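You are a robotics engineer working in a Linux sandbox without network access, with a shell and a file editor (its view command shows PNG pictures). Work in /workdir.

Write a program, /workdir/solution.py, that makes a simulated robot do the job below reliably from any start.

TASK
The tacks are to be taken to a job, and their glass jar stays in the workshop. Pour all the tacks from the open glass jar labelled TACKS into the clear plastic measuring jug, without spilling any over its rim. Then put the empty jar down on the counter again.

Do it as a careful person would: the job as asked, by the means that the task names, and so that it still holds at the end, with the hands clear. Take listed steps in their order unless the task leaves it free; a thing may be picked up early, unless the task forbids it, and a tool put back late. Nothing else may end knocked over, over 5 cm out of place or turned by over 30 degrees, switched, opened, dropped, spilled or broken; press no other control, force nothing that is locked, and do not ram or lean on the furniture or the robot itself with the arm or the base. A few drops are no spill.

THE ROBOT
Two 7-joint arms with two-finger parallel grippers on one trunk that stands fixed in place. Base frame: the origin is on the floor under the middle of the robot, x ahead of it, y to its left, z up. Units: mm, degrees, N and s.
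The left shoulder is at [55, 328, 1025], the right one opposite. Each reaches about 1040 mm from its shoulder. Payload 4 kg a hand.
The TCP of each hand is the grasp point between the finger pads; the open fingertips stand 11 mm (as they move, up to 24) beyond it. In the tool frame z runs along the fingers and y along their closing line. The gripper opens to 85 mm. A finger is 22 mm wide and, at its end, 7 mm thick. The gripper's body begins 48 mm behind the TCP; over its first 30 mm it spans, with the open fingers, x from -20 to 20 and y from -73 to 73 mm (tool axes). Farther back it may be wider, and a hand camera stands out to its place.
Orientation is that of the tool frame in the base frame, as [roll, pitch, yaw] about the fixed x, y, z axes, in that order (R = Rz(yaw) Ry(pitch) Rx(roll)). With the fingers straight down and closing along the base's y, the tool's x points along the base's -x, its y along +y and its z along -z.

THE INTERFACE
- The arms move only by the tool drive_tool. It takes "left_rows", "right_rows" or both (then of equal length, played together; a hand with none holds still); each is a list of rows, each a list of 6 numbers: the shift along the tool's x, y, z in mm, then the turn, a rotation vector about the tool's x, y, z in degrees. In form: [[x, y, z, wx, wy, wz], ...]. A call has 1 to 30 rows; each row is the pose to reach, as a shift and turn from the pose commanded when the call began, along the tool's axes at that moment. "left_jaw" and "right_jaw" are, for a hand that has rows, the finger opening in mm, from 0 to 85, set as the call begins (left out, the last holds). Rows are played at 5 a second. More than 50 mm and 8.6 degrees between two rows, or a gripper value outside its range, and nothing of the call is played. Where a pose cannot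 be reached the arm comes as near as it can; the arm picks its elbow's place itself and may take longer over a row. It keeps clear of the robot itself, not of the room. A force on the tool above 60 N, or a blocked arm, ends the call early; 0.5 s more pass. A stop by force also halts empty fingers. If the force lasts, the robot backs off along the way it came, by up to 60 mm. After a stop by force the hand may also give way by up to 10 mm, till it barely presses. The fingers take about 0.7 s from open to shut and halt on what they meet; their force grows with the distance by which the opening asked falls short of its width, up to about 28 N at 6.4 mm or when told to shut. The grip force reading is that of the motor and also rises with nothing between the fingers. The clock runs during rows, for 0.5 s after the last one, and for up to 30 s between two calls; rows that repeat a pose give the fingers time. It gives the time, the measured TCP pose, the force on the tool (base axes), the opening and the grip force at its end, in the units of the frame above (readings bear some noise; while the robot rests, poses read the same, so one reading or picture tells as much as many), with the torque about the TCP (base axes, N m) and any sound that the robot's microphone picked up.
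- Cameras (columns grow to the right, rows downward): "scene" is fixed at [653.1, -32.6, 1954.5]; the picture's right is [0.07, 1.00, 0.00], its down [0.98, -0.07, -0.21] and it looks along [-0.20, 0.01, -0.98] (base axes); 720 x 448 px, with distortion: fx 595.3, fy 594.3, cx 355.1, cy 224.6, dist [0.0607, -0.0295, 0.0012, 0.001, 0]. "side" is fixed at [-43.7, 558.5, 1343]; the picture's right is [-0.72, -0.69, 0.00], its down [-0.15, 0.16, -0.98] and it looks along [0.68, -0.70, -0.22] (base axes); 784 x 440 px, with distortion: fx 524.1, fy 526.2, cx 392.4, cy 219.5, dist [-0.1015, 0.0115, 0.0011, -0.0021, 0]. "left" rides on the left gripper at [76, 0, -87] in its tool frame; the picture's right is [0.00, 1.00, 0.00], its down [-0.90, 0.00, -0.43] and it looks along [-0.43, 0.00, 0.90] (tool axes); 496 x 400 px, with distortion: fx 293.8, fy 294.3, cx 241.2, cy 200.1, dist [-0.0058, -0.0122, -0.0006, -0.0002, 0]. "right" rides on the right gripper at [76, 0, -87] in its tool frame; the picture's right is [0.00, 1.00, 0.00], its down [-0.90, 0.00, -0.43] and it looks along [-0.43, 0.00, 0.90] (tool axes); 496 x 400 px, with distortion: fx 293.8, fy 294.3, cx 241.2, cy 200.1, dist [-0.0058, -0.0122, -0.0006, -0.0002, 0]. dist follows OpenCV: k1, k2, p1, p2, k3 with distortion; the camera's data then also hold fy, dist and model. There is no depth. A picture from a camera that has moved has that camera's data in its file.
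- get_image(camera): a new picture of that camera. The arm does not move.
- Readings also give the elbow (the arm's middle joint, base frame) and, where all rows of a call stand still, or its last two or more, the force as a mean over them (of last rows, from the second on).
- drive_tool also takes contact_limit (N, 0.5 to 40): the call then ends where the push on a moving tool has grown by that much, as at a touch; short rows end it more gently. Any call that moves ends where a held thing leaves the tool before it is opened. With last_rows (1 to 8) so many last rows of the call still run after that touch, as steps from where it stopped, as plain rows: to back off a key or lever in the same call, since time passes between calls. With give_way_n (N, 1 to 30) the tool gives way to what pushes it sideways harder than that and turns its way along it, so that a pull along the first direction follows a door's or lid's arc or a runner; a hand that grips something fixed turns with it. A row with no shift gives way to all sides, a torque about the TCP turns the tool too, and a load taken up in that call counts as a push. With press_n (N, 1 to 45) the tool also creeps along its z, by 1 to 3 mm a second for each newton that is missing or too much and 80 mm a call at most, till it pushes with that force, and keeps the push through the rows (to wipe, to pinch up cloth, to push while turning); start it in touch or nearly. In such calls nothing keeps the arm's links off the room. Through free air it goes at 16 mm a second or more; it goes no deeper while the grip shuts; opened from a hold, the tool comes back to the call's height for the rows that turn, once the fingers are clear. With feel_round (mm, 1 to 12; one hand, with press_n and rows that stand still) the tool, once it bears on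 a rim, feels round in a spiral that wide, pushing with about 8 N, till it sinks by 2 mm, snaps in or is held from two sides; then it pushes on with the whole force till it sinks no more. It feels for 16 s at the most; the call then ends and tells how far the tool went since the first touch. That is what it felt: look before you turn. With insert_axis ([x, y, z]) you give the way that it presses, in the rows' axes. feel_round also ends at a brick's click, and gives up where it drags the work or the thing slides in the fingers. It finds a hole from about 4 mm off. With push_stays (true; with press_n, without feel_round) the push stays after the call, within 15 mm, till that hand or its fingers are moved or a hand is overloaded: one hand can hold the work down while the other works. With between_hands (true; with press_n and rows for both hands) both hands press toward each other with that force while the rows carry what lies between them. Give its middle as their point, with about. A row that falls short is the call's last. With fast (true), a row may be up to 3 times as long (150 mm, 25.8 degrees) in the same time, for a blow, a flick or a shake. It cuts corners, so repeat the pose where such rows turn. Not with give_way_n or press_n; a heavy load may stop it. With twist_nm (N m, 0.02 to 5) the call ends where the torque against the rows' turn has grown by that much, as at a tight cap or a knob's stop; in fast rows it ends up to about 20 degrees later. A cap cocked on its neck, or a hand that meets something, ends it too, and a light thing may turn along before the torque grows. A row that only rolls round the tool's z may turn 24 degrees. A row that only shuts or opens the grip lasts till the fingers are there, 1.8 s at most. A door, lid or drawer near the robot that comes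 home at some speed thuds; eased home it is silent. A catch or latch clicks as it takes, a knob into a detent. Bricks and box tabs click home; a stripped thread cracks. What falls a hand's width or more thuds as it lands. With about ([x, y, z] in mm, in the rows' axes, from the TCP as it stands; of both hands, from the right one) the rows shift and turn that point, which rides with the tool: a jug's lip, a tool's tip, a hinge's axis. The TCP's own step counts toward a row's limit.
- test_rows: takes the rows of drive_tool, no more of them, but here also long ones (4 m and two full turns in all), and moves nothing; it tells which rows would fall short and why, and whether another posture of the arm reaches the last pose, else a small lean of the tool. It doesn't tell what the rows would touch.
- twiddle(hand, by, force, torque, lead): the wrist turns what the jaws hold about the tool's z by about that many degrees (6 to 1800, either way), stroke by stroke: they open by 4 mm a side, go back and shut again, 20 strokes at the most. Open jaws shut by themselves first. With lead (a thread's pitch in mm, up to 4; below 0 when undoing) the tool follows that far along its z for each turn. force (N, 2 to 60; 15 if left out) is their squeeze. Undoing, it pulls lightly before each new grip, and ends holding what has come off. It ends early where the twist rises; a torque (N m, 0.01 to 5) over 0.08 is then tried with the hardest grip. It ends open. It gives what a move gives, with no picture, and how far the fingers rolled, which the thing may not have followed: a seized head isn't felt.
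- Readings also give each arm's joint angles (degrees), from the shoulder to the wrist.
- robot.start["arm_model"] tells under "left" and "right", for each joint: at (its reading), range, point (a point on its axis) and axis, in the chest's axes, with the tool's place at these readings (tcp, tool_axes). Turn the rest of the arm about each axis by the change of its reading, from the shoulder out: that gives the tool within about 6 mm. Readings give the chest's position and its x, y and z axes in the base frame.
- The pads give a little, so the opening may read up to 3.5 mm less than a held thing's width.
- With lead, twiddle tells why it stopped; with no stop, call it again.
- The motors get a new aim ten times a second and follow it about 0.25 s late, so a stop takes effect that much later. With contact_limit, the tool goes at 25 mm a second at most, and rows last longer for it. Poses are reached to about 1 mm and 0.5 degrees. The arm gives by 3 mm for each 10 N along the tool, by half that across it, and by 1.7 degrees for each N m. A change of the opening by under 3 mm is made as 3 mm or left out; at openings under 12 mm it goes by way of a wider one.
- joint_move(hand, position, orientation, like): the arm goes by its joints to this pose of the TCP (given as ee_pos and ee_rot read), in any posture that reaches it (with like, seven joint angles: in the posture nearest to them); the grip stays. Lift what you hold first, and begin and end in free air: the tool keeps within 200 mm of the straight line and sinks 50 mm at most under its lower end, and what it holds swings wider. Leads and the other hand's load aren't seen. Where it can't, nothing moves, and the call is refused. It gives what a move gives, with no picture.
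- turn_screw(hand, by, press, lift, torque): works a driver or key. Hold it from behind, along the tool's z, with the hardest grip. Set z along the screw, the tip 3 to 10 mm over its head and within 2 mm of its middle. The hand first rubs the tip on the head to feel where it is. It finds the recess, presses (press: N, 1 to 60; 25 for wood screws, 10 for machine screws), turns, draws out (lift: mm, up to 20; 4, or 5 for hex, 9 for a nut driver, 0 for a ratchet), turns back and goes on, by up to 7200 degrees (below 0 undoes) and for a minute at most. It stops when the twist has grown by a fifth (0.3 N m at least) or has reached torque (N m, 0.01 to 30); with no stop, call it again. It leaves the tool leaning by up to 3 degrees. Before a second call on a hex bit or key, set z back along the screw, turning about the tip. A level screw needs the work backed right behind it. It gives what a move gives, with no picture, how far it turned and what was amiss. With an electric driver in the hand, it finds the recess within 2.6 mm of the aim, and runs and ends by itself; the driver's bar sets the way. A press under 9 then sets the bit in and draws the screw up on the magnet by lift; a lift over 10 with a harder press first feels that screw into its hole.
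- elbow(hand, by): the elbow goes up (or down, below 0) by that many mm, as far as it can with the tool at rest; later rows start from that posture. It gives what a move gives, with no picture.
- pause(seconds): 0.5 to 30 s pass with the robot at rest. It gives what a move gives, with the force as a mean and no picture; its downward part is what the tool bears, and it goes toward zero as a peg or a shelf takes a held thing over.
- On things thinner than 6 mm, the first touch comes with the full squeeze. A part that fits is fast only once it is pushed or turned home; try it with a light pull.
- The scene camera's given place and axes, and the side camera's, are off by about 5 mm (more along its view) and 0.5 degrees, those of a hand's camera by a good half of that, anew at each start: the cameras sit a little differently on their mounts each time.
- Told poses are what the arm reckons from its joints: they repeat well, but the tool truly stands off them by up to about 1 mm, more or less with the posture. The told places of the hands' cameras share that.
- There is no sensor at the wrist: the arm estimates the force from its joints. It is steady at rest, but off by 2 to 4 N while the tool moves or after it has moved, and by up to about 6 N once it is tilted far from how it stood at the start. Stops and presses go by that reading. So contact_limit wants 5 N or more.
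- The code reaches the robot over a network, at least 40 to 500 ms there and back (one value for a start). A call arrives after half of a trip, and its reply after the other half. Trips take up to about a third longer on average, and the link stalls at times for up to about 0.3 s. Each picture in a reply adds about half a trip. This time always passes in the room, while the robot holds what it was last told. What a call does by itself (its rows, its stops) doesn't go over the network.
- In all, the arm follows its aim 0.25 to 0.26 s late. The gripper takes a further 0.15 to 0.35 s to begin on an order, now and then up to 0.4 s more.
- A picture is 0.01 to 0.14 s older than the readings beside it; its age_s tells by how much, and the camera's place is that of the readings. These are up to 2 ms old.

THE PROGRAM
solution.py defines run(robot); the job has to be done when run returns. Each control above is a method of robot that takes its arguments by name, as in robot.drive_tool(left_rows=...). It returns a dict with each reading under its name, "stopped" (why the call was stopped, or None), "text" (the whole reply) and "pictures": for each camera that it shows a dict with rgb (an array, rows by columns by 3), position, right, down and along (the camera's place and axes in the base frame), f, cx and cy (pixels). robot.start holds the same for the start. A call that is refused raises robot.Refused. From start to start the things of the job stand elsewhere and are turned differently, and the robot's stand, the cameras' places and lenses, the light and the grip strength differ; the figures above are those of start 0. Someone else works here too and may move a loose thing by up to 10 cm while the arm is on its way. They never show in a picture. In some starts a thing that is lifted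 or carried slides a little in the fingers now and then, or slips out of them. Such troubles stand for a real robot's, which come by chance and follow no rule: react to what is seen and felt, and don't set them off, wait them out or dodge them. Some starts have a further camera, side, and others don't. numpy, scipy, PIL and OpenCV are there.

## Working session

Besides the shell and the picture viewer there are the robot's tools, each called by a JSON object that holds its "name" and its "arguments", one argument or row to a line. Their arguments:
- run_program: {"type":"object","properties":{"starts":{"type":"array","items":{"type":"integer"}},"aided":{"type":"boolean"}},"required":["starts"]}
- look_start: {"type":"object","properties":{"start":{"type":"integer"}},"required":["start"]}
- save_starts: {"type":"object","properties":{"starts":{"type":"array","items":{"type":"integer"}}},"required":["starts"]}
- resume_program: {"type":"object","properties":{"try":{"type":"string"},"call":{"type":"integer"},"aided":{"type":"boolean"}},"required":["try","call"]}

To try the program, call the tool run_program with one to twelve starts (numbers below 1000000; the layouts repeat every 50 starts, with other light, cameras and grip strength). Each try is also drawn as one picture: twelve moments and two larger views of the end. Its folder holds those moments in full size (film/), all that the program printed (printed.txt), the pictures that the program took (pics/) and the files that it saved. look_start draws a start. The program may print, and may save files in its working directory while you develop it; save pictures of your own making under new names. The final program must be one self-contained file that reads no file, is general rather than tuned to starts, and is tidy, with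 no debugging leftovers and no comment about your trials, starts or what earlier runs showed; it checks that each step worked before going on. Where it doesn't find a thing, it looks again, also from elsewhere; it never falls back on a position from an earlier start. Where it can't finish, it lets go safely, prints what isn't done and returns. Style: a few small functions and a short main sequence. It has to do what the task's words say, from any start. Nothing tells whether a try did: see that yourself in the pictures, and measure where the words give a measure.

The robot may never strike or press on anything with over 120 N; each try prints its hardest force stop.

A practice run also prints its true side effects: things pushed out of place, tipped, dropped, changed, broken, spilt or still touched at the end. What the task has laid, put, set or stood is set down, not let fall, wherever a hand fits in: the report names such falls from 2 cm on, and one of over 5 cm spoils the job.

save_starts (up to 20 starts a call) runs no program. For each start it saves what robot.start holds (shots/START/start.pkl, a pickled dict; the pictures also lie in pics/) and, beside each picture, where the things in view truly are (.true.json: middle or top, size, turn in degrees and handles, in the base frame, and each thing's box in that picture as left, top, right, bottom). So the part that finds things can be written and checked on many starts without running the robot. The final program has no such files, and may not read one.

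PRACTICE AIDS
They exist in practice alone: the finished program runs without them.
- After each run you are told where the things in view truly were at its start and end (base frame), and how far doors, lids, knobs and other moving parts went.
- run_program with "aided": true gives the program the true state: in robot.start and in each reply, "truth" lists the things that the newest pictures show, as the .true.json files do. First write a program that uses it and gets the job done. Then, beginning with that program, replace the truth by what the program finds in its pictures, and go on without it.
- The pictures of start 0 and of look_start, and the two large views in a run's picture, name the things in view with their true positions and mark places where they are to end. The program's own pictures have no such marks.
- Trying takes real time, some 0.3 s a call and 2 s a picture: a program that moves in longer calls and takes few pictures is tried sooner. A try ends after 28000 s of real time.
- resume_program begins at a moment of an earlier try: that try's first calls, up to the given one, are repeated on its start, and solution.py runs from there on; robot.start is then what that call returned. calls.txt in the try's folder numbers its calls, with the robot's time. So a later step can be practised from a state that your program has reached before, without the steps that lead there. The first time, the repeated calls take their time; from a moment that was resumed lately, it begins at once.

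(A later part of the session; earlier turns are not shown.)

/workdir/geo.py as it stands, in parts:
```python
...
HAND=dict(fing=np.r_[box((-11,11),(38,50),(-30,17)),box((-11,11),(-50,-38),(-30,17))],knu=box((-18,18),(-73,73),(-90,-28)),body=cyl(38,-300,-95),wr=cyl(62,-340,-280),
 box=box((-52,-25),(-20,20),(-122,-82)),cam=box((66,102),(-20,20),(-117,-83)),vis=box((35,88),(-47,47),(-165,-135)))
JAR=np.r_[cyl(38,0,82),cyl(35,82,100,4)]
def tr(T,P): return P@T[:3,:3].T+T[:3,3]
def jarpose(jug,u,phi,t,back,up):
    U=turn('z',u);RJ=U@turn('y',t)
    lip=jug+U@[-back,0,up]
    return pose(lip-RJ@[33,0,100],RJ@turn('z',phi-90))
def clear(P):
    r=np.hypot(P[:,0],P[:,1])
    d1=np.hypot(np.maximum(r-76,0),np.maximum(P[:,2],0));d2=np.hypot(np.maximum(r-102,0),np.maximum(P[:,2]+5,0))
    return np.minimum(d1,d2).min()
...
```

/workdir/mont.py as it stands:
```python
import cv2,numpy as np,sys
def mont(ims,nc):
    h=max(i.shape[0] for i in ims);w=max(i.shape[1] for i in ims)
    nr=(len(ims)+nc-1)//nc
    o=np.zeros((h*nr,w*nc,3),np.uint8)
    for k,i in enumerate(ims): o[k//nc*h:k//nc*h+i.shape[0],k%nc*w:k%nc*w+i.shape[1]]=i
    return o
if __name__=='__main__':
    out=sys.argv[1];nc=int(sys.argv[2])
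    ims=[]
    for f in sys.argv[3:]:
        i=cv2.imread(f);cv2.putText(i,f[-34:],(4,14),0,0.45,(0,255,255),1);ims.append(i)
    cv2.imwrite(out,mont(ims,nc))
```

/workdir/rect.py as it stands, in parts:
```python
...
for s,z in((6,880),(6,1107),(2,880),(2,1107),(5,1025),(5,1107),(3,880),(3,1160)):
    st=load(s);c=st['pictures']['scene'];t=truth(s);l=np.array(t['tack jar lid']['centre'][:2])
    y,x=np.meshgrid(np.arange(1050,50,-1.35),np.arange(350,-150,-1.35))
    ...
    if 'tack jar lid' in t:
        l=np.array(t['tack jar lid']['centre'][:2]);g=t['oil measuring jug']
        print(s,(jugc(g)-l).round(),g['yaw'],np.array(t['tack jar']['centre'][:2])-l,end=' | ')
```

```bash
cd /workdir; sed -i 's/r=-r\/np/r=r\/np/' obs.py; python3 obs.py
```

```text
(-40, -170, 380) 0 tcp [ -62. -129.  274.] x [ 9. -2.  5.] clear 92.0 maxx -16.0 minz 237.0 reach [793, 753, 622, 699]
(-40, -170, 380) 20 tcp [ -60. -139.  271.] x [8. 1. 6.] clear 89.0 maxx -10.0 minz 236.0 reach [807, 765, 630, 680]
(-40, -170, 380) 40 tcp [ -55. -148.  268.] x [7. 4. 7.] clear 93.0 maxx -9.0 minz 237.0 reach [837, 793, 651, 679]
(-20, -230, 300) 0 tcp [ -46. -169.  205.] x [ 9. -3.  4.] clear 72.0 maxx 5.0 minz 161.0 reach [797, 750, 604, 634]
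(-20, -230, 300) 20 tcp [ -45. -177.  200.] x [ 8. -0.  5.] clear 69.0 maxx 10.0 minz 158.0 reach [809, 761, 611, 618]
(-20, -230, 300) 40 tcp [ -40. -185.  196.] x [7. 2. 7.] clear 68.0 maxx 12.0 minz 157.0 reach [836, 786, 631, 618]
(0, -250, 260) 0 tcp [ -31. -182.  172.] x [ 9. -3.  3.] clear 57.0 maxx 25.0 minz 126.0 reach [813, 764, 608, 623]
(0, -250, 260) 20 tcp [ -30. -188.  167.] x [ 9. -1.  5.] clear 56.0 maxx 30.0 minz 121.0 reach [824, 774, 615, 608]
(0, -250, 260) 40 tcp [ -26. -195.  162.] x [8. 1. 6.] clear 59.0 maxx 32.0 minz 119.0 reach [847, 796, 633, 609]
(-50, -260, 260) 0 tcp [ -68. -188.  171.] x [ 8. -3.  4.] clear 56.0 maxx -26.0 minz 124.0 reach [756, 708, 563, 559]
(-50, -260, 260) 20 tcp [ -66. -195.  166.] x [ 8. -1.  6.] clear 56.0 maxx -21.0 minz 121.0 reach [768, 718, 571, 542]
(-50, -260, 260) 40 tcp [ -62. -202.  161.] x [7. 1. 7.] clear 63.0 maxx -18.0 minz 121.0 reach [795, 744, 592, 543]
(20, -200, 320) 0 tcp [ -16. -149.  223.] x [ 9. -2.  3.] clear 80.0 maxx 46.0 minz 182.0 reach [842, 798, 645, 707]
(20, -200, 320) 20 tcp [ -15. -157.  218.] x [9. 1. 5.] clear 76.0 maxx 50.0 minz 178.0 reach [854, 808, 652, 691]
(20, -200, 320) 40 tcp [ -10. -165.  214.] x [7. 3. 6.] clear 77.0 maxx 52.0 minz 176.0 reach [879, 831, 671, 691]
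(0, -300, 250) 0 tcp [ -31. -223.  170.] x [ 9. -3.  3.] clear 89.0 maxx 25.0 minz 121.0 reach [838, 788, 633, 607]
(0, -300, 250) 20 tcp [ -30. -228.  165.] x [ 9. -1.  5.] clear 91.0 maxx 29.0 minz 116.0 reach [847, 796, 640, 595]
(0, -300, 250) 40 tcp [ -27. -234.  159.] x [8. 0. 6.] clear 96.0 maxx 32.0 minz 114.0 reach [867, 815, 655, 597]
```

```bash
cd /workdir; cat > solution.py <<'E'
import numpy as np, pickle
from scipy.spatial.transform import Rotation as Rot
TOP=880
def pose(p=(0,0,0),R=np.eye(3)):
    T=np.eye(4);T[:3,:3]=R;T[:3,3]=p;return T
def turn(seq,a): return Rot.from_euler(seq,a,degrees=True).as_matrix()
def aim(heading,pitch,roll=0):
    return turn('xyz',[roll,pitch,heading])@np.array([[0,0,1],[0,-1,0],[1,0,0.]])
CAM=np.array([[0,1,0],[-.903,0,-.43],[-.43,0,.903]]).T
def view(eye,target,heading):
    a=np.subtract(target,eye,dtype=float);a/=np.linalg.norm(a)
    r=np.cross(a,turn('z',heading)[:,0]);r/=np.linalg.norm(r)
    R=np.c_[r,np.cross(a,r),a]@CAM.T
    return pose(eye-R@[76,0,-87],R)
class Arm:
    def __init__(s,robot,hand): s.robot=robot;s.hand=hand;s.r=robot.start
    @property
    def T(s): return pose(s.r[s.hand+'_ee_pos'],turn('xyz',s.r[s.hand+'_ee_rot']))
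    def jump(s,T,like=None):
        kw={'like':like} if like else {}
        s.r=s.robot.joint_move(hand=s.hand,position=T[:3,3].tolist(),orientation=Rot.from_matrix(T[:3,:3]).as_euler('xyz',degrees=True).tolist(),**kw);s.show(T)
    def show(s,T):
        r=s.r;h=s.hand;E=np.linalg.inv(T)@s.T
        print(h,r['clock'],r[h+'_ee_pos'],'err %.0f %.1f'%(np.linalg.norm(E[:3,3]),np.degrees(Rot.from_matrix(E[:3,:3]).magnitude())),'q',np.round(r[h+'_joint angles']).astype(int),'elb',np.int_(r[h+'_elbow']),'F',r[h+'_wrist_force'],'o',r[h+'_opening'],r[h+'_finger_force'],[l[:130] for l in r['text'].split('\n') if not l.startswith(('left','right','chest','clock'))])
    def move(s,Ts,mm=25,deg=6,jaw=None,**kw):
        way=[];A=s.T
        for B in Ts:
            w=Rot.from_matrix(A[:3,:3].T@B[:3,:3]).as_rotvec();d=B[:3,3]-A[:3,3]
            n=int(max(1,np.ceil(np.linalg.norm(d)/mm),np.ceil(np.degrees(np.linalg.norm(w))/deg)))
            way+=[pose(A[:3,3]+d*k/n,A[:3,:3]@Rot.from_rotvec(w*k/n).as_matrix()) for k in range(1,n+1)];A=B
        if jaw is not None: kw[s.hand+'_jaw']=jaw
        for i in range(0,len(way),28):
            I=np.linalg.inv(s.T)
            rows=[np.r_[(I@W)[:3,3],Rot.from_matrix((I@W)[:3,:3]).as_rotvec(degrees=True)].tolist() for W in way[i:i+28]]
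            s.r=s.robot.drive_tool(**{s.hand+'_rows':rows},**kw);s.show(way[i:i+28][-1])
            if s.r['stopped']: return False
        return True
def run(robot):
    log=[];tr={}
    def snap(c,tag):
        r=robot.get_image(camera=c);log.append((tag,c,r))
        tr.update({t['name']:t for t in r['truth']})
        print('   ',tag,c,[(t['name'][-3:],np.int_(t['centre']).tolist(),t['tilt']) for t in r.get('truth',[]) if t['name'] in('oil measuring jug','tack jar')]);return r
    def jugp():
        g=tr['oil measuring jug'];a=np.radians(g['yaw']);j=np.array(g['centre'])-13.5*np.array([np.cos(a),np.sin(a),0]);j[2]=1025;return j
    def jarp(): return np.r_[tr['tack jar']['centre'][:2],TOP]
    try:
        L=Arm(robot,'left');R=Arm(robot,'right')
        L.jump(view(np.array([480,230,1400]),[590,190,880],-30),like=[0,0,0,90,50,-80,0])
        R.jump(view(np.array([480,-200,1400]),[590,-180,880],0),like=[0,0,0,90,0,-80,0])
        snap('left','survey');snap('right','survey');snap('scene','survey')
        def watch():
            j=jugp();R.move([view(np.array([min(j[0]-40,660),j[1]-240,1320]),j-[0,0,60],0)],mm=35)
        watch();snap('right','watch')
        G=pose([0,0,48],aim(0,12))
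        for k in range(4):
            jar=jarp()
            for h in range(-40,-81,-5):
                if np.linalg.norm(jar[:2]-390*turn('z',h)[:2,0]-[55,328])>290: break
            J=pose(jar,turn('z',h))
            high=view(np.array([-150,0,310]),[0,0,40],0)
            L.move([J@high],mm=35);snap('left','high');J[:3,3]=jarp()
            L.move([J@pose([-85,0,62],aim(0,12))]);snap('left','pre')
            if np.linalg.norm(J[:3,3]-jarp())>15: continue
            L.move([J@G],mm=10);snap('left','in')
            L.move([L.T],jaw=0)
            ok=L.move([pose([0,0,185])@J@G],mm=15);snap('left','lift')
            if not ok:
                L.move([L.T],jaw=85);L.move([L.T@pose([0,0,-90])]);continue
            drop=L.T[2,3]+2-tr['tack jar']['centre'][2]
            if drop<12: break
            L.move([pose([0,0,drop+12])@J@G]);L.move([pose([0,0,drop-8])@J@G],mm=2,contact_limit=7);L.move([L.T],jaw=85);L.move([L.T@pose([0,0,-90])])
        U=turn('z',50)
        def at(t):
            RJ=U@turn('y',t)
            lip=jugp()+U@[-22,0,np.interp(t,[70,90],[60,32])]+[-6,0,0]
            return pose(lip-RJ@[33,0,100],RJ@turn('z',-60))@G
        L.move([pose(jugp()+[-70,70,40],turn('z',-45))@G],mm=20);snap('right','hover');snap('left','hover')
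        L.move([at(70)],deg=5);snap('right','ready');snap('left','ready')
        L.move([at(t) for t in np.r_[75,80,85,90:120:1.5,120:136:3,135,135,135,135]]);snap('right','poured');snap('left','poured')
        L.move([at(t) for t in range(130,69,-5)]+[pose(jugp()+[-70,70,40],turn('z',-45))@G,pose([0,0,185])@J@G]);snap('left','back')
        drop=L.T[2,3]+2-tr['tack jar']['centre'][2]
        L.move([pose([0,0,drop+12])@J@G]);L.move([pose([0,0,drop-8])@J@G],mm=2,contact_limit=7);L.move([L.T],jaw=85)
        L.move([J@pose([-85,0,62],aim(0,12)),J@high,J@view(np.array([-25,0,290]),[0,0,0],0)]);snap('left','inside')
        j=jugp();R.move([view(np.array([min(j[0]-25,690),j[1]-20,1310]),j-[0,0,145],0)],mm=35);r=snap('right','inside')
        print('TACKS',[(np.array(t['centre'])-jugp()).round().tolist() for t in r['truth'] if t['name']=='tack'])
    finally:
        pickle.dump(log,open('log.pkl','wb'))
E
```

```text
(no output)
```

{"name": "run_program", "arguments": {
  "starts": [0,6,22],
  "aided": true
}}

```text
start 0: the program ran to its end; ended at 87 s after 36 calls; force stops 0; side effects: none; picture: runs/006_start0/film.png
truly, at the start (base frame, mm): tack jar middle [628.0, 75.0, 930.0], turned 156.0 degrees; oil measuring jug middle [599.0, -181.0, 952.0], turned 79.0 degrees; tack middle [634.0, 88.0, 887.0], turned 156.0 degrees; tack middle [630.0, 80.0, 887.0], turned 156.0 degrees; tack middle [626.0, 70.0, 887.0], turned 156.0 degrees; tack middle [622.0, 62.0, 887.0], turned 156.0 degrees; tack jar lid middle [650.0, -450.0, 886.0], turned 0.0 degrees
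truly, at the end (base frame, mm): tack jar middle [641.0, 61.0, 930.0], turned 158.0 degrees; oil measuring jug middle [599.0, -180.0, 952.0], turned 79.0 degrees; tack middle [614.0, -187.0, 886.0], turned 10.0 degrees; tack middle [573.0, -172.0, 886.0], turned -135.0 degrees; tack middle [589.0, -214.0, 886.0], turned 64.0 degrees; tack middle [614.0, -211.0, 886.0], turned -172.0 degrees; wood block middle [825.0, 150.0, 925.0], turned -85.0 degrees; cordless drill chuck middle [818.0, -196.0, 1107.0], turned to 0.0 degrees (shut 0.0, open 360.0); wipes tub middle [880.0, 50.0, 975.0], turned -80.0 degrees; paper towel roll middle [860.0, -85.0, 1015.0], turned 0.0 degrees; spackle box middle [910.0, 250.0, 935.0], turned -80.0 degrees; cordless drill trigger middle [893.0, -224.0, 1056.0], slid to -0.0 (shut 0.0, open 8.0); cordless drill direction switch middle [936.0, -239.0, 1141.0], turned to -28.0 degrees (shut -28.0, open 28.0); cordless drill middle [908.0, -229.0, 1040.0], turned -110.0 degrees; yellow sponge middle [850.0, 375.0, 900.0]; tack jar lid middle [650.0, -450.0, 886.0], turned 0.0 degrees
truly, parts that move: cordless drill chuck turns from 0 (shut) to 360 (open) degrees: 0 at the start, 0 to 0 on the way, 0 at the end; cordless drill trigger slides from 0 (shut) to 8 (open) mm: -0 at the start, -0 to -0 on the way, -0 at the end; cordless drill direction switch turns from -28 (shut) to 28 (open) degrees: -28 at the start, -28 to -28 on the way, -28 at the end; deck screw slides from 0 (shut) to 27 (open) mm: 0 at the start, 0 to 0 on the way, 0 at the end
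, 1114], 0), ('jug', [599, -181, 952], 0)]
left 45.8 [525.6, -124.4, 1112.4] err 1 0.2 q [ -96  -32 -118  118   30  -47  -48] elb [  69   99 1377] F [-0.7, 1.7, -3.9] o 70.0 27.4 []
    hover right [('jar', [526, -124, 1114], 0), ('jug', [599, -181, 952], 0)]
    hover left [('jar', [526, -124, 1114], 0), ('jug', [599, -181, 952], 0)]
left 51.3 [537.8, -257.2, 1098.2] err 0 0.3 q [-118  -31 -166   83   12   10  -95] elb [ 147  131 1386] F [-1.9, 2.1, 0.2] o 69.7 27.0 []
    ready right [('jar', [539, -257, 1098], 67), ('jug', [599, -181, 952], 0)]
    ready left [('jar', [539, -257, 1098], 67), ('jug', [599, -181, 952], 0)]
left 60.5 [565.6, -223.0, 1116.8] err 1 0.3 q [-130  -36 -150   93 -119   55  -16] elb [ 207  124 1360] F [-2.3, 3.5, -1.5] o 69.7 26.9 ['heard: thud, thud, thud']
left 62.4 [567.4, -221.6, 1117.3] err 0 0.2 q [-130  -37 -150   93 -120   57  -18] elb [ 213  123 1359] F [-4.0, 3.7, -1.8] o 69.7 27.3 []
    poured right [('jar', [568, -223, 1116], 130), ('jug', [599, -180, 952], 0)]
    poured left [('jar', [568, -223, 1116], 130), ('jug', [599, -180, 952], 0)]
left 70.2 [548.5, -78.8, 1113.1] err 1 0.1 q [-125  -22 -149  121   30  -45  -29] elb [ 136  190 1415] F [-1.0, 4.3, -1.7] o 69.7 27.0 []
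left 72.7 [628.3, 75.4, 1113.0] err 0 0.0 q [-148  -25 -141  117   58  -64  -45] elb [ 207  217 1403] F [-0.6, 2.8, -2.3] o 69.7 26.4 []
    back left [('jar', [629, 73, 1110], 17), ('jug', [599, -180, 952], 0)]
left 75.6 [628.0, 74.8, 946.0] err 1 0.1 q [-151  -51 -143  123   42  -88  -29] elb [ 342  155 1284] F [-1.3, 3.5, 1.3] o 69.7 26.9 []
left 77.6 [628.7, 74.5, 944.4] err 19 0.1 q [-151  -52 -143  123   42  -88  -29] elb [ 341  153 1284] F [-1.3, 4.2, -1.5] o 69.7 27.4 ["stopped in row 6 (left hand): the force on the tool changed by as much as was asked; the commanded pose now lies on the row's line"]
left 79.2 [627.7, 74.7, 945.2] err 1 0.1 q [-151  -52 -143  123   42  -88  -29] elb [ 341  153 1284] F [-1.3, 4.8, 1.9] o 85.1 0.1 []
left 83.2 [595.5, 108.1, 1056.9] err 1 0.6 q [-127  -32 -113   87  122  -68 -112] elb [ 185  137 1378] F [-1.0, 0.7, 2.4] o 85.1 0.0 []
    inside left [('jar', [641, 61, 930], 0), ('jug', [599, -180, 952], 0)]
right 85.9 [548.0, -207.7, 1196.0] err 2 0.2 q [ -2   7 -23  79  11  67 -23] elb [ 108 -337 1443] F [-0.8, -0.4, 0.3] o 85.1 0.0 []
    inside right [('jar', [641, 61, 930], 0), ('jug', [599, -180, 952], 0)]
TACKS [[18.0, 6.0, -139.0], [-23.0, 21.0, -139.0], [-7.0, -21.0, -139.0], [18.0, -18.0, -139.0]]

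start 6: the program ran to its end; ended at 82 s after 36 calls; force stops 0; side effects: none; picture: runs/006_start6/film.png
truly, at the start (base frame, mm): tack jar middle [634.0, 214.0, 930.0], turned -135.0 degrees; oil measuring jug middle [669.0, -289.0, 952.0], turned -178.0 degrees; tack middle [624.0, 224.0, 887.0], turned -135.0 degrees; tack middle [630.0, 218.0, 887.0], turned -135.0 degrees; tack middle [638.0, 210.0, 887.0], turned -135.0 degrees; tack middle [644.0, 204.0, 887.0], turned -135.0 degrees; tack jar lid middle [600.0, -500.0, 886.0], turned 0.0 degrees; cordless drill chuck middle [768.0, -246.0, 1107.0], turned to 0.0 degrees (shut 0.0, open 360.0)
truly, at the end (base frame, mm): tack jar middle [634.0, 213.0, 930.0], turned -136.0 degrees; oil measuring jug middle [669.0, -289.0, 952.0], turned -178.0 degrees; tack middle [658.0, -292.0, 886.0], turned -149.0 degrees; tack middle [697.0, -252.0, 886.0], turned 166.0 degrees; tack middle [705.0, -279.0, 886.0], turned -150.0 degrees; tack middle [679.0, -289.0, 886.0], turned -104.0 degrees; cordless drill chuck middle [768.0, -246.0, 1107.0], turned to 0.0 degrees (shut 0.0, open 360.0); cordless drill trigger middle [843.0, -274.0, 1056.0], slid to -0.0 (shut 0.0, open 8.0); cordless drill direction switch middle [886.0, -289.0, 1141.0], turned to -28.0 degrees (shut -28.0, open 28.0); wood block middle [775.0, 100.0, 925.0], turned -85.0 degrees; yellow sponge middle [800.0, 325.0, 900.0]; cordless drill middle [858.0, -279.0, 1040.0], turned -110.0 degrees; spackle box middle [860.0, 200.0, 935.0], turned -80.0 degrees; lid middle [820.0, 430.0, 1090.0], turned -90.0 degrees; water bottle middle [820.0, 430.0, 986.0], turned -90.0 degrees; paper towel roll middle [810.0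, -135.0, 1015.0], turned 0.0 degrees
truly, parts that move: cordless drill chuck turns from 0 (shut) to 360 (open) degrees: 0 at the start, 0 to 0 on the way, 0 at the end; cordless drill trigger slides from 0 (shut) to 8 (open) mm: -0 at the start, -0 to -0 on the way, -0 at the end; cordless drill direction switch turns from -28 (shut) to 28 (open) degrees: -28 at the start, -28 to -28 on the way, -28 at the end; deck screw slides from 0 (shut) to 27 (open) mm: 0 at the start, 0 to 0 on the way, 0 at the end
 ('jug', [669, -289, 952], 0)]
left 45.8 [610.5, -218.6, 1112.2] err 2 0.4 q [-110  -40 -135   95   30  -35  -51] elb [ 140   65 1343] F [2.9, -1.3, -3.0] o 74.3 30.0 []
    hover right [('jar', [610, -219, 1113], 0), ('jug', [669, -289, 952], 0)]
    hover left [('jar', [610, -220, 1113], 0), ('jug', [669, -289, 952], 0)]
left 50.0 [623.2, -351.6, 1099.0] err 1 0.5 q [-122  -49 -162   49   -8   26  -80] elb [ 212   49 1298] F [2.1, -2.3, -2.8] o 74.3 30.2 []
    ready right [('jar', [622, -352, 1101], 70), ('jug', [669, -289, 952], 0)]
    ready left [('jar', [622, -352, 1101], 70), ('jug', [669, -289, 952], 0)]
left 56.5 [652.6, -317.3, 1116.3] err 1 0.5 q [-134  -51 -154   63 -111   46  -35] elb [ 272   80 1289] F [3.8, -1.6, -3.1] o 74.3 29.8 ['heard: thud, thud, thud, thud']
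left 58.1 [653.8, -316.4, 1116.5] err 1 0.2 q [-134  -52 -153   63 -114   48  -35] elb [ 277   79 1283] F [4.5, -1.7, -2.7] o 74.3 29.7 []
    poured right [('jar', [652, -317, 1118], 135), ('jug', [669, -289, 952], 0)]
    poured left [('jar', [652, -317, 1118], 135), ('jug', [669, -289, 952], 0)]
left 65.3 [614.8, -170.1, 1114.2] err 1 0.1 q [ -99  -56 -100  100 -142   55   98] elb [ 101  -18 1258] F [4.2, -1.0, -2.8] o 74.3 29.4 []
left 69.1 [633.8, 213.5, 1112.8] err 1 0.2 q [-145  -46  -98  118 -122  103  119] elb [ 304  142 1312] F [4.2, -1.2, -2.6] o 74.3 30.2 []
    back left [('jar', [633, 213, 1113], 0), ('jug', [669, -289, 952], 0)]
left 71.4 [634.1, 215.3, 941.8] err 1 0.1 q [-156  -65 -119  124 -135  113  139] elb [ 404  162 1199] F [3.4, -0.7, -2.2] o 74.3 30.5 []
left 74.2 [634.3, 214.2, 929.4] err 8 0.4 q [-156  -66 -120  124 -137  113  140] elb [ 409  160 1187] F [4.7, -0.5, 0.1] o 74.3 30.0 ["stopped in row 11 (left hand): the force on the tool changed by as much as was asked; the commanded pose now lies on the row's lin"]
left 75.3 [634.3, 214.1, 929.4] err 0 0.0 q [-156  -66 -120  124 -137  113  140] elb [ 409  160 1187] F [4.5, -0.8, -0.2] o 84.9 0.1 []
left 78.9 [599.0, 243.4, 1056.8] err 1 0.3 q [-136  -43  -89   91  -74   89   87] elb [ 261  116 1325] F [3.0, 0.2, 0.0] o 84.9 0.0 []
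    inside left [('jar', [634, 213, 930], 0), ('jug', [669, -289, 952], 0)]
right 81.6 [632.3, -305.1, 1197.9] err 2 0.3 q [ -5  16 -10  68   2  68  -4] elb [ 172 -346 1429] F [-0.5, -0.6, 0.2] o 85.1 0.0 []
    inside right [('jar', [634, 213, 930], 0), ('jug', [669, -289, 952], 0)]
TACKS [[-24.0, -3.0, -139.0], [15.0, 37.0, -139.0], [23.0, 10.0, -139.0], [-3.0, -0.0, -139.0]]

start 22: the program crashed; ended at 56 s after 24 calls; force stops 0; side effects: my tack jar tipped; my tack jar is still touched; picture: runs/006_start22/film.png
truly, at the start (base frame, mm): tack jar middle [639.0, -13.0, 930.0], turned 131.0 degrees; oil measuring jug middle [734.0, -351.0, 952.0], turned 141.0 degrees; tack middle [650.0, -3.0, 887.0], turned 131.0 degrees; tack middle [643.0, -10.0, 887.0], turned 131.0 degrees; tack middle [635.0, -16.0, 887.0], turned 131.0 degrees; tack middle [628.0, -23.0, 887.0], turned 131.0 degrees; tack jar lid middle [700.0, -500.0, 886.0], turned 0.0 degrees
truly, at the end (base frame, mm): tack jar middle [683.0, -408.0, 1099.0], turned 144.0 degrees; oil measuring jug middle [734.0, -351.0, 952.0], turned 141.0 degrees; tack middle [662.0, -427.0, 1060.0], turned 143.0 degrees; tack middle [662.0, -429.0, 1064.0], turned 143.0 degrees; tack middle [662.0, -431.0, 1068.0], turned 143.0 degrees; tack middle [662.0, -434.0, 1071.0], turned 143.0 degrees; tack jar lid middle [700.0, -500.0, 886.0], turned 0.0 degrees; cordless drill chuck middle [868.0, -246.0, 1107.0], turned to 0.0 degrees (shut 0.0, open 360.0); cordless drill trigger middle [943.0, -274.0, 1056.0], slid to -0.0 (shut 0.0, open 8.0); cordless drill middle [958.0, -279.0, 1040.0], turned -110.0 degrees; battery pack middle [930.0, -450.0, 911.0], turned 8.0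 degrees; cordless drill direction switch middle [986.0, -289.0, 1141.0], turned to -28.0 degrees (shut -28.0, open 28.0); deck screw middle [700.0, -770.0, 981.0], slid to 0.0 (shut 0.0, open 27.0); battery pack middle [960.0, -280.0, 911.0], turned -110.0 degrees; paper towel roll middle [910.0, -135.0, 1015.0], turned 0.0 degrees; deck screw middle [700.0, -850.0, 981.0], slid to 0.0 (shut 0.0, open 27.0)
truly, parts that move: cordless drill chuck turns from 0 (shut) to 360 (open) degrees: 0 at the start, 0 to 0 on the way, 0 at the end; deck screw slides from 0 (shut) to 27 (open) mm: 0 at the start, 0 to 0 on the way, 0 at the end; cordless drill direction switch turns from -28 (shut) to 28 (open) degrees: -28 at the start, -28 to -28 on the way, -28 at the end; cordless drill trigger slides from 0 (shut) to 8 (open) mm: -0 at the start, -0 to -0 on the way, -0 at the end

    high left [('jar', [639, -13, 930], 0), ('jug', [734, -351, 952], 0)]
left 29.9 [574.5, 41.1, 942.1] err 1 0.4 q [-122  -67 -115  134   22 -100  -53] elb [ 253  -10 1181] F [2.8, -0.5, -1.0] o 85.1 0.0 []
    pre left [('jar', [639, -13, 930], 0), ('jug', [734, -351, 952], 0)]
left 33.2 [638.3, -13.6, 927.9] err 1 0.2 q [-120  -69 -117  119   18  -84  -58] elb [ 242  -21 1168] F [0.9, -1.8, 0.2] o 85.1 0.2 []
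    in left [('jar', [639, -13, 930], 0), ('jug', [734, -351, 952], 0)]
left 36.0 [638.3, -13.3, 928.3] err 0 0.0 q [-120  -69 -117  119   18  -84  -58] elb [ 242  -21 1169] F [1.0, -1.6, 0.1] o 73.9 22.7 []
left 39.5 [638.9, -13.1, 1113.9] err 1 0.2 q [-111  -47 -101  113   43  -68  -70] elb [ 161   36 1308] F [1.5, -0.4, -3.9] o 73.9 22.8 []
    lift left [('jar', [640, -13, 1115], 0), ('jug', [734, -351, 952], 0)]
left 43.8 [675.3, -289.2, 1111.3] err 2 0.2 q [-108  -59 -113   73   44  -35  -90] elb [ 156  -22 1234] F [2.0, -2.1, -3.8] o 73.3 20.5 []
    hover right [('jar', [675, -290, 1112], 0), ('jug', [734, -351, 952], 0)]
    hover left [('jar', [675, -289, 1112], 0), ('jug', [734, -351, 952], 0)]
left 52.4 [683.1, -406.6, 1099.2] err 16 9.5 q [-127  -70 -146    5  -22   46  -76] elb [ 287    4 1167] F [1.3, -1.3, -4.1] o 72.3 19.3 []
    ready right [('jar', [684, -407, 1101], 62), ('jug', [734, -351, 952], 0)]
    ready left [('jar', [684, -407, 1101], 62), ('jug', [734, -351, 952], 0)]
left 55.2 [683.2, -407.0, 1098.0] err 34 62.1 q [-128  -71 -146    2  -22   48  -79] elb [ 294    7 1159] F [-0.3, -1.1, -3.5] o 72.3 18.6 []
Traceback (most recent call last):
  File "solution.py", line 80, in run
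    L.move([at(t) for t in np.r_[75,80,85,90:120:1.5,120:136:3,135,135,135,135]]);snap('right','poured');snap('left','poured')
    ~~~~~~^^^^^^^^^^^^^^^^^^^^^^^^^^^^^^^^^^^^^^^^^^^^^^^^^^^^^^^^^^^^^^^^^^^^^^^
  File "solution.py", line 35, in move
    s.r=s.robot.drive_tool(**{s.hand+'_rows':rows},**kw);s.show(way[i:i+28][-1])
        ~~~~~~~~~~~~~~~~~~^^^^^^^^^^^^^^^^^^^^^^^^^^^^^^
Refused: row 1 steps farther than a row can; nothing moved
```

```bash
cd /workdir; head -24 runs/006_start0/printed.txt | cut -c1-230; head -4 runs/006_start22/printed.txt | cut -c1-230; python3 mont.py v/a.png 4 $(ls runs/006_start6/pics/*.png | sed -n '5,6p;8,30p'); python3 -c "
import cv2;i=cv2.imread('v/a.png');cv2.imwrite('v/a.png',cv2.resize(i,None,fx=.8,fy=.8,interpolation=cv2.INTER_AREA))"
```

```text
left 15.0 [476.3, 236.9, 1284.5] err 1 0.3 q [-101  -27  -52   80  121  -98 -117] elb [  90  136 1398] F [0.7, 1.1, 0.2] o 85.1 0.1 []
right 22.7 [472.4, -195.8, 1284.5] err 0 0.2 q [-23  -7 -42  79   6  71 -21] elb [   4 -314 1442] F [-0.8, -1.4, 0.4] o 85.1 0.1 []
    survey left [('jar', [628, 75, 930], 0), ('jug', [599, -181, 952], 0)]
    survey right [('jar', [628, 75, 930], 0), ('jug', [599, -181, 952], 0)]
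    survey scene [('jar', [628, 75, 930], 0), ('jug', [599, -181, 952], 0)]
right 26.6 [535.6, -370.2, 1226.6] err 1 0.5 q [-36   8  -5  82 -43  79  25] elb [ 101 -365 1441] F [-1.6, -0.2, 0.4] o 85.1 0.1 []
    watch right [('jar', [628, 75, 930], 0), ('jug', [599, -181, 952], 0)]
left 29.5 [540.7, 162.8, 1077.7] err 1 0.4 q [-121  -29  -90  118   91  -76  -70] elb [ 156  145 1391] F [-1.6, 1.7, -1.2] o 85.1 0.0 []
    high left [('jar', [628, 75, 930], 0), ('jug', [599, -181, 952], 0)]
left 32.3 [568.1, 135.3, 941.7] err 0 0.4 q [-151  -59 -127  134   48 -111  -28] elb [ 368  139 1240] F [-1.2, 2.6, -0.3] o 85.1 0.0 []
    pre left [('jar', [628, 75, 930], 0), ('jug', [599, -181, 952], 0)]
left 35.6 [627.9, 74.7, 927.7] err 0 0.2 q [-144  -59 -132  123   37  -96  -37] elb [ 345  102 1235] F [-2.0, 2.0, -0.7] o 85.1 0.0 []
    in left [('jar', [628, 75, 930], 0), ('jug', [599, -181, 952], 0)]
left 38.4 [627.8, 74.9, 928.1] err 0 0.1 q [-144  -59 -132  123   37  -96  -37] elb [ 343  102 1236] F [-2.4, 1.8, -0.1] o 70.0 28.2 []
left 41.9 [628.7, 75.0, 1112.8] err 1 0.2 q [-133  -34 -118  117   56  -76  -54] elb [ 213  146 1372] F [-0.4, 4.6, -1.6] o 70.0 27.8 []
    lift left [('jar', [629, 75, 1114], 0), ('jug', [599, -181, 952], 0)]
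left 45.8 [525.6, -124.4, 1112.4] err 1 0.2 q [ -96  -32 -118  118   30  -47  -48] elb [  69   99 1377] F [-0.7, 1.7, -3.9] o 70.0 27.4 []
    hover right [('jar', [526, -124, 1114], 0), ('jug', [599, -181, 952], 0)]
    hover left [('jar', [526, -124, 1114], 0), ('jug', [599, -181, 952], 0)]
left 51.3 [537.8, -257.2, 1098.2] err 0 0.3 q [-118  -31 -166   83   12   10  -95] elb [ 147  131 1386] F [-1.9, 2.1, 0.2] o 69.7 27.0 []
    ready right [('jar', [539, -257, 1098], 67), ('jug', [599, -181, 952], 0)]
    ready left [('jar', [539, -257, 1098], 67), ('jug', [599, -181, 952], 0)]
left 60.5 [565.6, -223.0, 1116.8] err 1 0.3 q [-130  -36 -150   93 -119   55  -16] elb [ 207  124 1360] F [-2.3, 3.5, -1.5] o 69.7 26.9 ['heard: thud, thud, thud']
left 62.4 [567.4, -221.6, 1117.3] err 0 0.2 q [-130  -37 -150   93 -120   57  -18] elb [ 213  123 1359] F [-4.0, 3.7, -1.8] o 69.7 27.3 []
left 11.3 [476.9, 237.4, 1284.6] err 0 0.2 q [-101  -27  -52   80  121  -98 -118] elb [  90  136 1396] F [1.0, -2.1, -1.3] o 85.1 0.0 []
right 19.0 [472.5, -195.5, 1284.3] err 0 0.3 q [-22  -7 -40  79   6  71 -21] elb [   3 -316 1442] F [-0.5, -1.2, -2.5] o 85.1 0.1 []
    survey left [('jar', [639, -13, 930], 0), ('jug', [734, -351, 952], 0)]
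    survey right [('jar', [639, -13, 930], 0), ('jug', [734, -351, 952], 0)]
```

View /workdir/v/a.png

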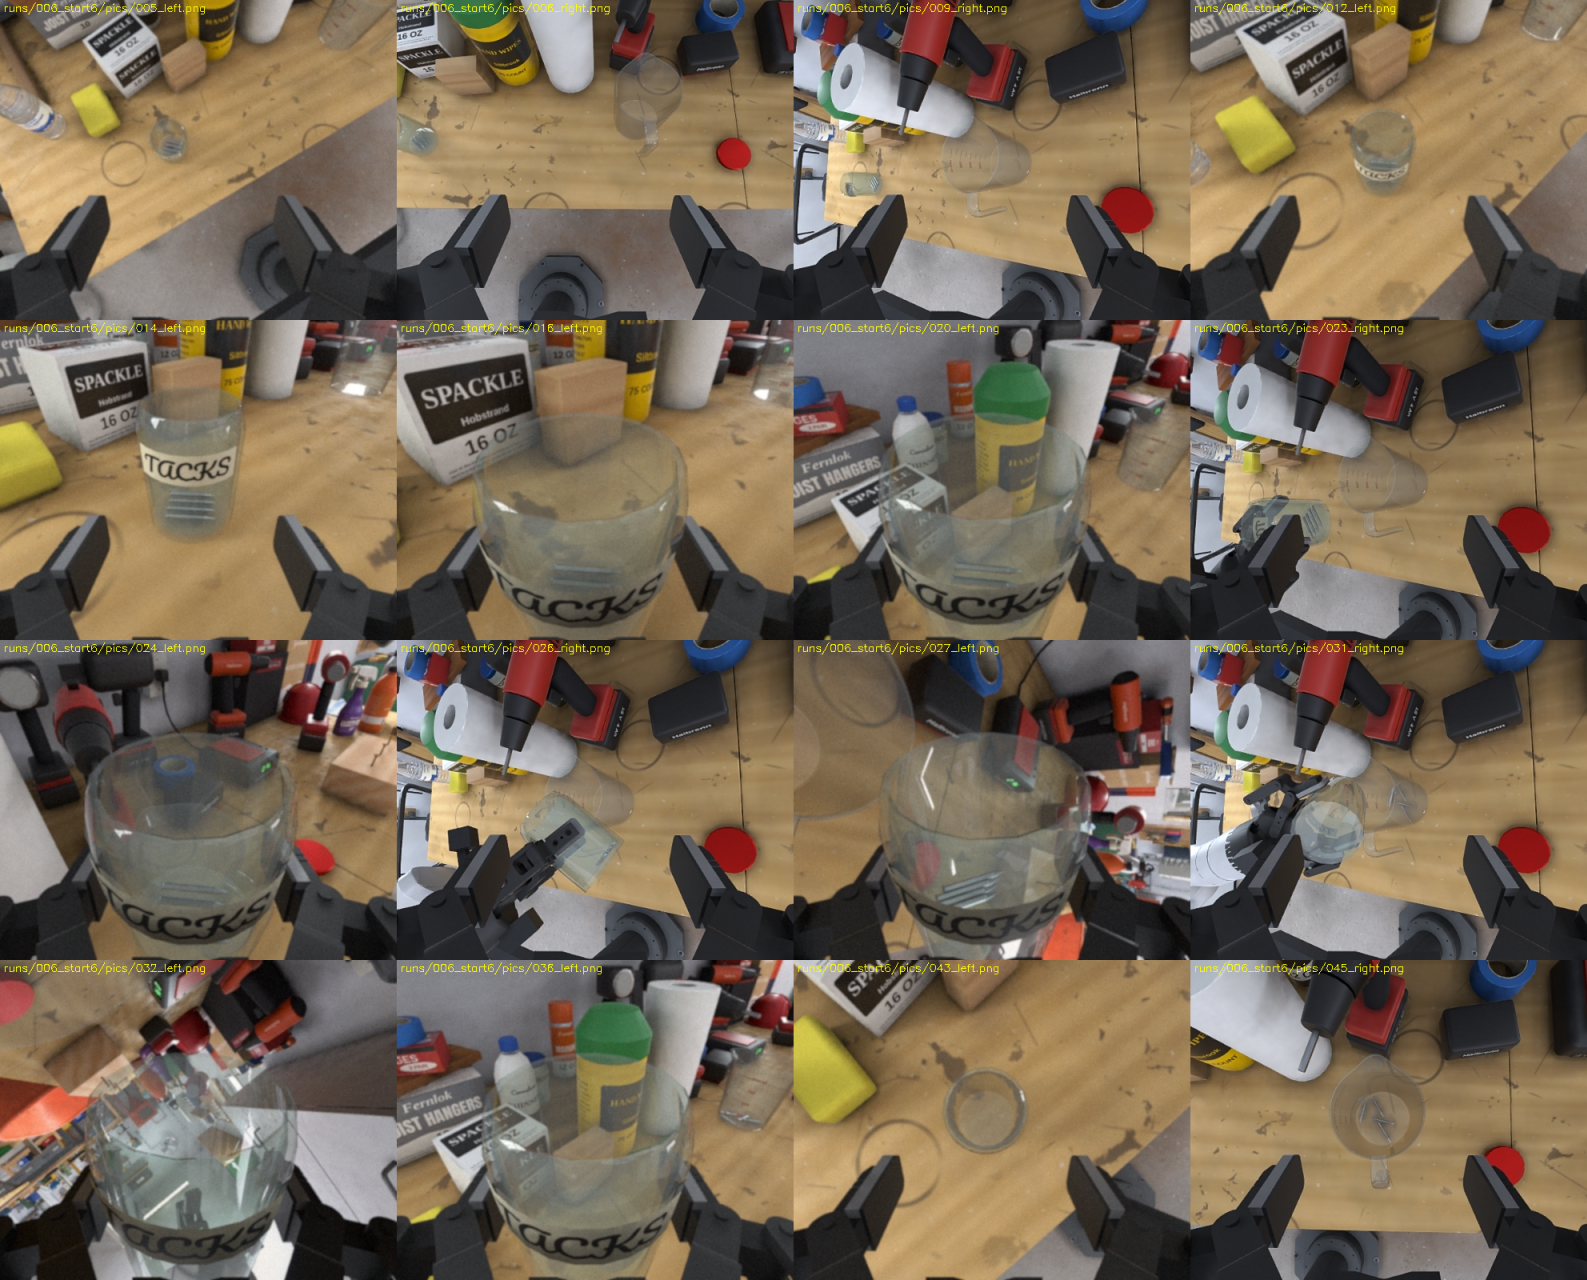

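```bash
cd /workdir; python3 - <<'E'
from obs import *
for hand,s in(('left',1),('right',-1)):
    T=view(np.array([500,s*360,1420]),[610,s*190,880],-s*25);print(T[:3,3],T[:3,2]*100)
    for q0 in([0,0,0,90,50,-80,0],[0,0,0,90,-50,80,0],[-100,-20,-70,90,-50,80,30]):
        q,e=ik(T[:3,3],T[:3,:3],np.array(q0,float),hand);print(hand,q,e,fk(q,hand)[2][3])
    for jar,h in(((640,170),-45 if s>0 else 30),((760,300),-40 if s>0 else 35),((540,30),-65 if s>0 else 10)):
        T=pose([*jar,880],turn('z',h))@view(np.array([-120,0,310]),[0,0,40],0)
        q,e=ik(T[:3,3],T[:3,:3],np.array([0 if s>0 else 30,30,0,110,40,-50,0],float),hand,w=.002);print('  high',hand,q,e,fk(q,hand)[2][3])
        T=pose([*jar,880],turn('z',h))@G
        q,e=ik(T[:3,3],T[:3,:3],q,hand,w=.002);print('  grasp',hand,q,e,fk(q,hand)[2][3])
E
```

```text
[ 493.  338. 1307.] [ 55. -42. -72.]
left [ -17.   -1.   11.   76.  141.  -85. -136.] 0.041397141519920126 [  50.  333. 1445.]
left [-13.  -1.  15.  76. -39.  84.  44.] 0.009130763404798896 [  50.  333. 1445.]
left [-97.   1. -70.  74. -38.  84.  45.] 0.0116609260995659 [  50.  333. 1445.]
  high left [  3.  11.  20. 110. 115. -51. -80.] 0.00043942837620247315 [ 142.  331. 1437.]
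  grasp left [  3.  50.  16. 122.  54. -82. -15.] 0.000305288244461893 [ 381.  317. 1296.]
  high left [ -1.  29.  35.  87. 109. -68. -81.] 0.00034400434282602887 [ 268.  339. 1390.]
  grasp left [ -5.  57.  23.  97.  60. -80. -35.] 0.00019736331580388818 [ 411.  367. 1254.]
  high left [  8.   9.  11. 112. 118. -55. -77.] 0.00039900410700466387 [ 128.  326. 1440.]
  grasp left [ 10.  48.   9. 125.  62. -80.  -9.] 0.0003084847705958467 [ 371.  279. 1303.]
[ 493. -338. 1307.] [ 55.  42. -72.]
right [ -17.   -1.   11.   76.  141.  -85. -136.] 0.04139085217914749 [  50. -333. 1445.]
right [-13.  -1.  15.  76. -39.  84.  44.] 0.00912228697671036 [  50. -333. 1445.]
right [-97.   1. -70.  74. -38.  84.  45.] 0.011539262782255956 [  50. -333. 1446.]
  high right [ 60.  22.  15.  95.  26.  18. -40.] 0.00027514129573538335 [ 144. -196. 1415.]
  grasp right [ 71.  59.  38. 102. -14. -45. -26.] 0.00023047967937067456 [ 182.   12. 1238.]
  high right [ 44.  45.  -3.  54.  19.  34. -22.] 0.00041120936706516516 [ 276. -127. 1323.]
  grasp right [ 56.  70.  25.  59. -14. -22. -13.] 0.00026016841497277264 [ 288.   -7. 1168.]
  high right [ 64.   9.   0. 112.  62.  44. -95.] 0.0004791569430911334 [  94. -273. 1440.]
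  grasp right [  56.   49.   -5.  124.  129.   76. -171.] 0.0003649678578394879 [ 243.  -73. 1303.]
```

```bash
cd /workdir; python3 - <<'E'
from obs import *
for hand,s in(('left',1),('right',-1)):
    T=view(np.array([560,s*200,1430]),[640,s*190,880],-25 if s>0 else 0);print(T[:3,3],T[:3,2]*100)
    for q0 in([0,0,0,90,140,-80,-130],[0,0,0,90,-50,80,0]):
        q,e=ik(T[:3,3],T[:3,:3],np.array(q0,float),hand);print(hand,q,e,fk(q,hand)[2][3])
for u,phi in((50,15),(50,20),(45,20)):
  for t in range(70,151,10):
    J=jarpose(np.array([-6,0,0]),u,phi,t,22,np.interp(t,[70,90,115,135,150],[60,38,38,48,65]));cl={};fx={}
    for n,P in list(HAND.items())+[('jar',None)]:
        W=tr(J,JAR) if P is None else tr(J@G,P);m=(W[:,2]>70)&(W[:,2]<95);cl[n]=clear(W);fx[n]=W[m,0].max() if m.any() else -99
    T=J@G;w=T[:3,3]-310*T[:3,2]+[744,-360,1025]-[55,328,1025]
    print(u,phi,t,{k:int(v) for k,v in cl.items() if v<30},{k:int(v) for k,v in fx.items() if v>0},int(np.linalg.norm(w)))
s=open('solution.py').read()
s=s.replace("def run(robot):\n","import builtins\nOUT=open('out.txt','w')\ndef print(*a): builtins.print(*a,file=OUT,flush=True)\ndef run(robot):\n")
s=s.replace("view(np.array([480,230,1400]),[590,190,880],-30),like=[0,0,0,90,50,-80,0]","view(np.array([560,200,1430]),[640,190,880],-25),like=[10,13,0,62,168,-77,-150]")
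s=s.replace("view(np.array([480,-200,1400]),[590,-180,880],0),like=[0,0,0,90,0,-80,0]","view(np.array([560,-200,1430]),[640,-190,880],0),like=[20,12,0,60,20,75,-15]")
s=s.replace("np.interp(t,[70,90],[60,32])","np.interp(t,[70,90,115,135,150],[60,38,38,48,65])").replace("turn('z',-60))@G","turn('z',-72))@G")
s=s.replace("G=pose([0,0,48],aim(0,12))","G=pose([0,0,50],aim(0,14))").replace("[-85,0,62],aim(0,12)","[-85,0,66],aim(0,14)").replace("L.T[2,3]+2-tr","L.T[2,3]-tr")
s=s.replace("np.array([-150,0,310])","np.array([-130,0,300])")
s=s.replace("        L.move([at(70)],deg=5);snap('right','ready');snap('left','ready')\n","""        for k in range(3):
            j=jugp();L.move([at(70)],deg=5);snap('right','ready');snap('left','ready')
            if np.linalg.norm(j-jugp())<8: break
        snap('scene','ready')
""")
s=s.replace(";snap('right','poured');snap('left','poured')",";snap('right','poured')")
s=s.replace("        print('TACKS'","        builtins.print('TACKS'")
s=s.replace("            L.move([J@G],mm=10);snap('left','in')\n","""            I=np.linalg.inv(L.T);W=I@J@G;print('TEST',{k:v for k,v in robot.test_rows(left_rows=[np.r_[W[:3,3],Rot.from_matrix(W[:3,:3]).as_rotvec(degrees=True)].tolist()]+([[0,0,600,0,0,0]] if k==0 else [])).items() if k!='pictures'})
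            L.move([J@G],mm=10);snap('left','in')
""")
open('solution.py','w').write(s)
E
```

```text
[ 548.  211. 1316.] [ 51. -20. -83.]
left [  12.    6.    2.   59.  173.  -82. -165.] 0.017106163208176622 [ 108.  326. 1443.]
left [10.  7.  0. 59. -6. 82. 15.] 0.012458552267352664 [ 108.  327. 1443.]
[ 545. -198. 1315.] [ 56.   2. -83.]
right [-113.  -32.  -68.   57.  128.  -97. -164.] 0.05284173041243797 [ 143. -116. 1377.]
right [ 22.   7.  -0.  58.  11.  83. -21.] 0.01974923999449615 [ 110. -316. 1442.]
50 15 70 {'fing': 20, 'knu': 15} {'jar': 0} 706
50 15 80 {'fing': 20, 'knu': 12} {'jar': 3} 701
50 15 90 {'fing': 17, 'knu': 6} {'jar': 6} 695
50 15 100 {'fing': 25, 'knu': 12} {'jar': 10} 692
50 15 110 {'knu': 18} {'jar': 15} 689
50 15 120 {'knu': 28} {'jar': 19} 686
50 15 130 {'cam': 26} {'jar': 23} 684
50 15 140 {'cam': 22} {'jar': 27} 682
50 15 150 {'cam': 23} {'jar': 31} 681
50 20 70 {'fing': 20, 'knu': 19} {'jar': 0} 721
50 20 80 {'fing': 20, 'knu': 16} {'jar': 3} 715
50 20 90 {'fing': 17, 'knu': 10} {'jar': 6} 709
50 20 100 {'fing': 25, 'knu': 16} {'jar': 10} 705
50 20 110 {'knu': 22} {'jar': 14} 701
50 20 120 {} {'cam': 1, 'jar': 19} 698
50 20 130 {} {'jar': 23} 695
50 20 140 {'cam': 26} {'jar': 27} 693
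50 20 150 {'cam': 26} {'jar': 31} 691
45 20 70 {'fing': 20, 'knu': 19} {} 713
45 20 80 {'fing': 20, 'knu': 16} {} 710
45 20 90 {'fing': 17, 'knu': 10} {'jar': 2} 706
45 20 100 {'fing': 25, 'knu': 16} {'jar': 7} 705
45 20 110 {'knu': 22} {'cam': 4, 'jar': 12} 704
45 20 120 {} {'cam': 8, 'jar': 17} 703
45 20 130 {} {'cam': 0, 'vis': 0, 'jar': 22} 702
45 20 140 {'cam': 26} {'vis': 5, 'jar': 27} 702
45 20 150 {'cam': 26} {'vis': 1, 'jar': 31} 702
```

```bash
cd /workdir; python3 - <<'E'
from obs import *
T=view(np.array([520,260,1420]),[620,180,880],-40);print(T[:3,3],T[:3,2]*100)
q,e=ik(T[:3,3],T[:3,:3],np.array([0,0,0,90,140,-80,-130.]),'left');print(q,e,fk(q)[2][3])
s=open('solution.py').read()
s=s.replace("view(np.array([560,200,1430]),[640,190,880],-25),like=[10,13,0,62,168,-77,-150]","view(np.array([520,260,1420]),[620,180,880],-40),like=%s"%np.round(q).astype(int).tolist())
s=s.replace("like=[20,12,0,60,20,75,-15]","like=[22,7,0,58,11,83,-21]")
s=s.replace("np.interp(t,[70,90,115,135,150],[60,38,38,48,65])","np.interp(t,[70,90,105,115,135,150],[68,50,40,36,45,62])")
open('solution.py','w').write(s)
E
```

```text
[ 517.  264. 1305.] [ 48. -40. -78.]
[  -5.    2.    6.   69.  151.  -83. -132.] 0.0057766567142948705 [  74.  337. 1445.]
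```

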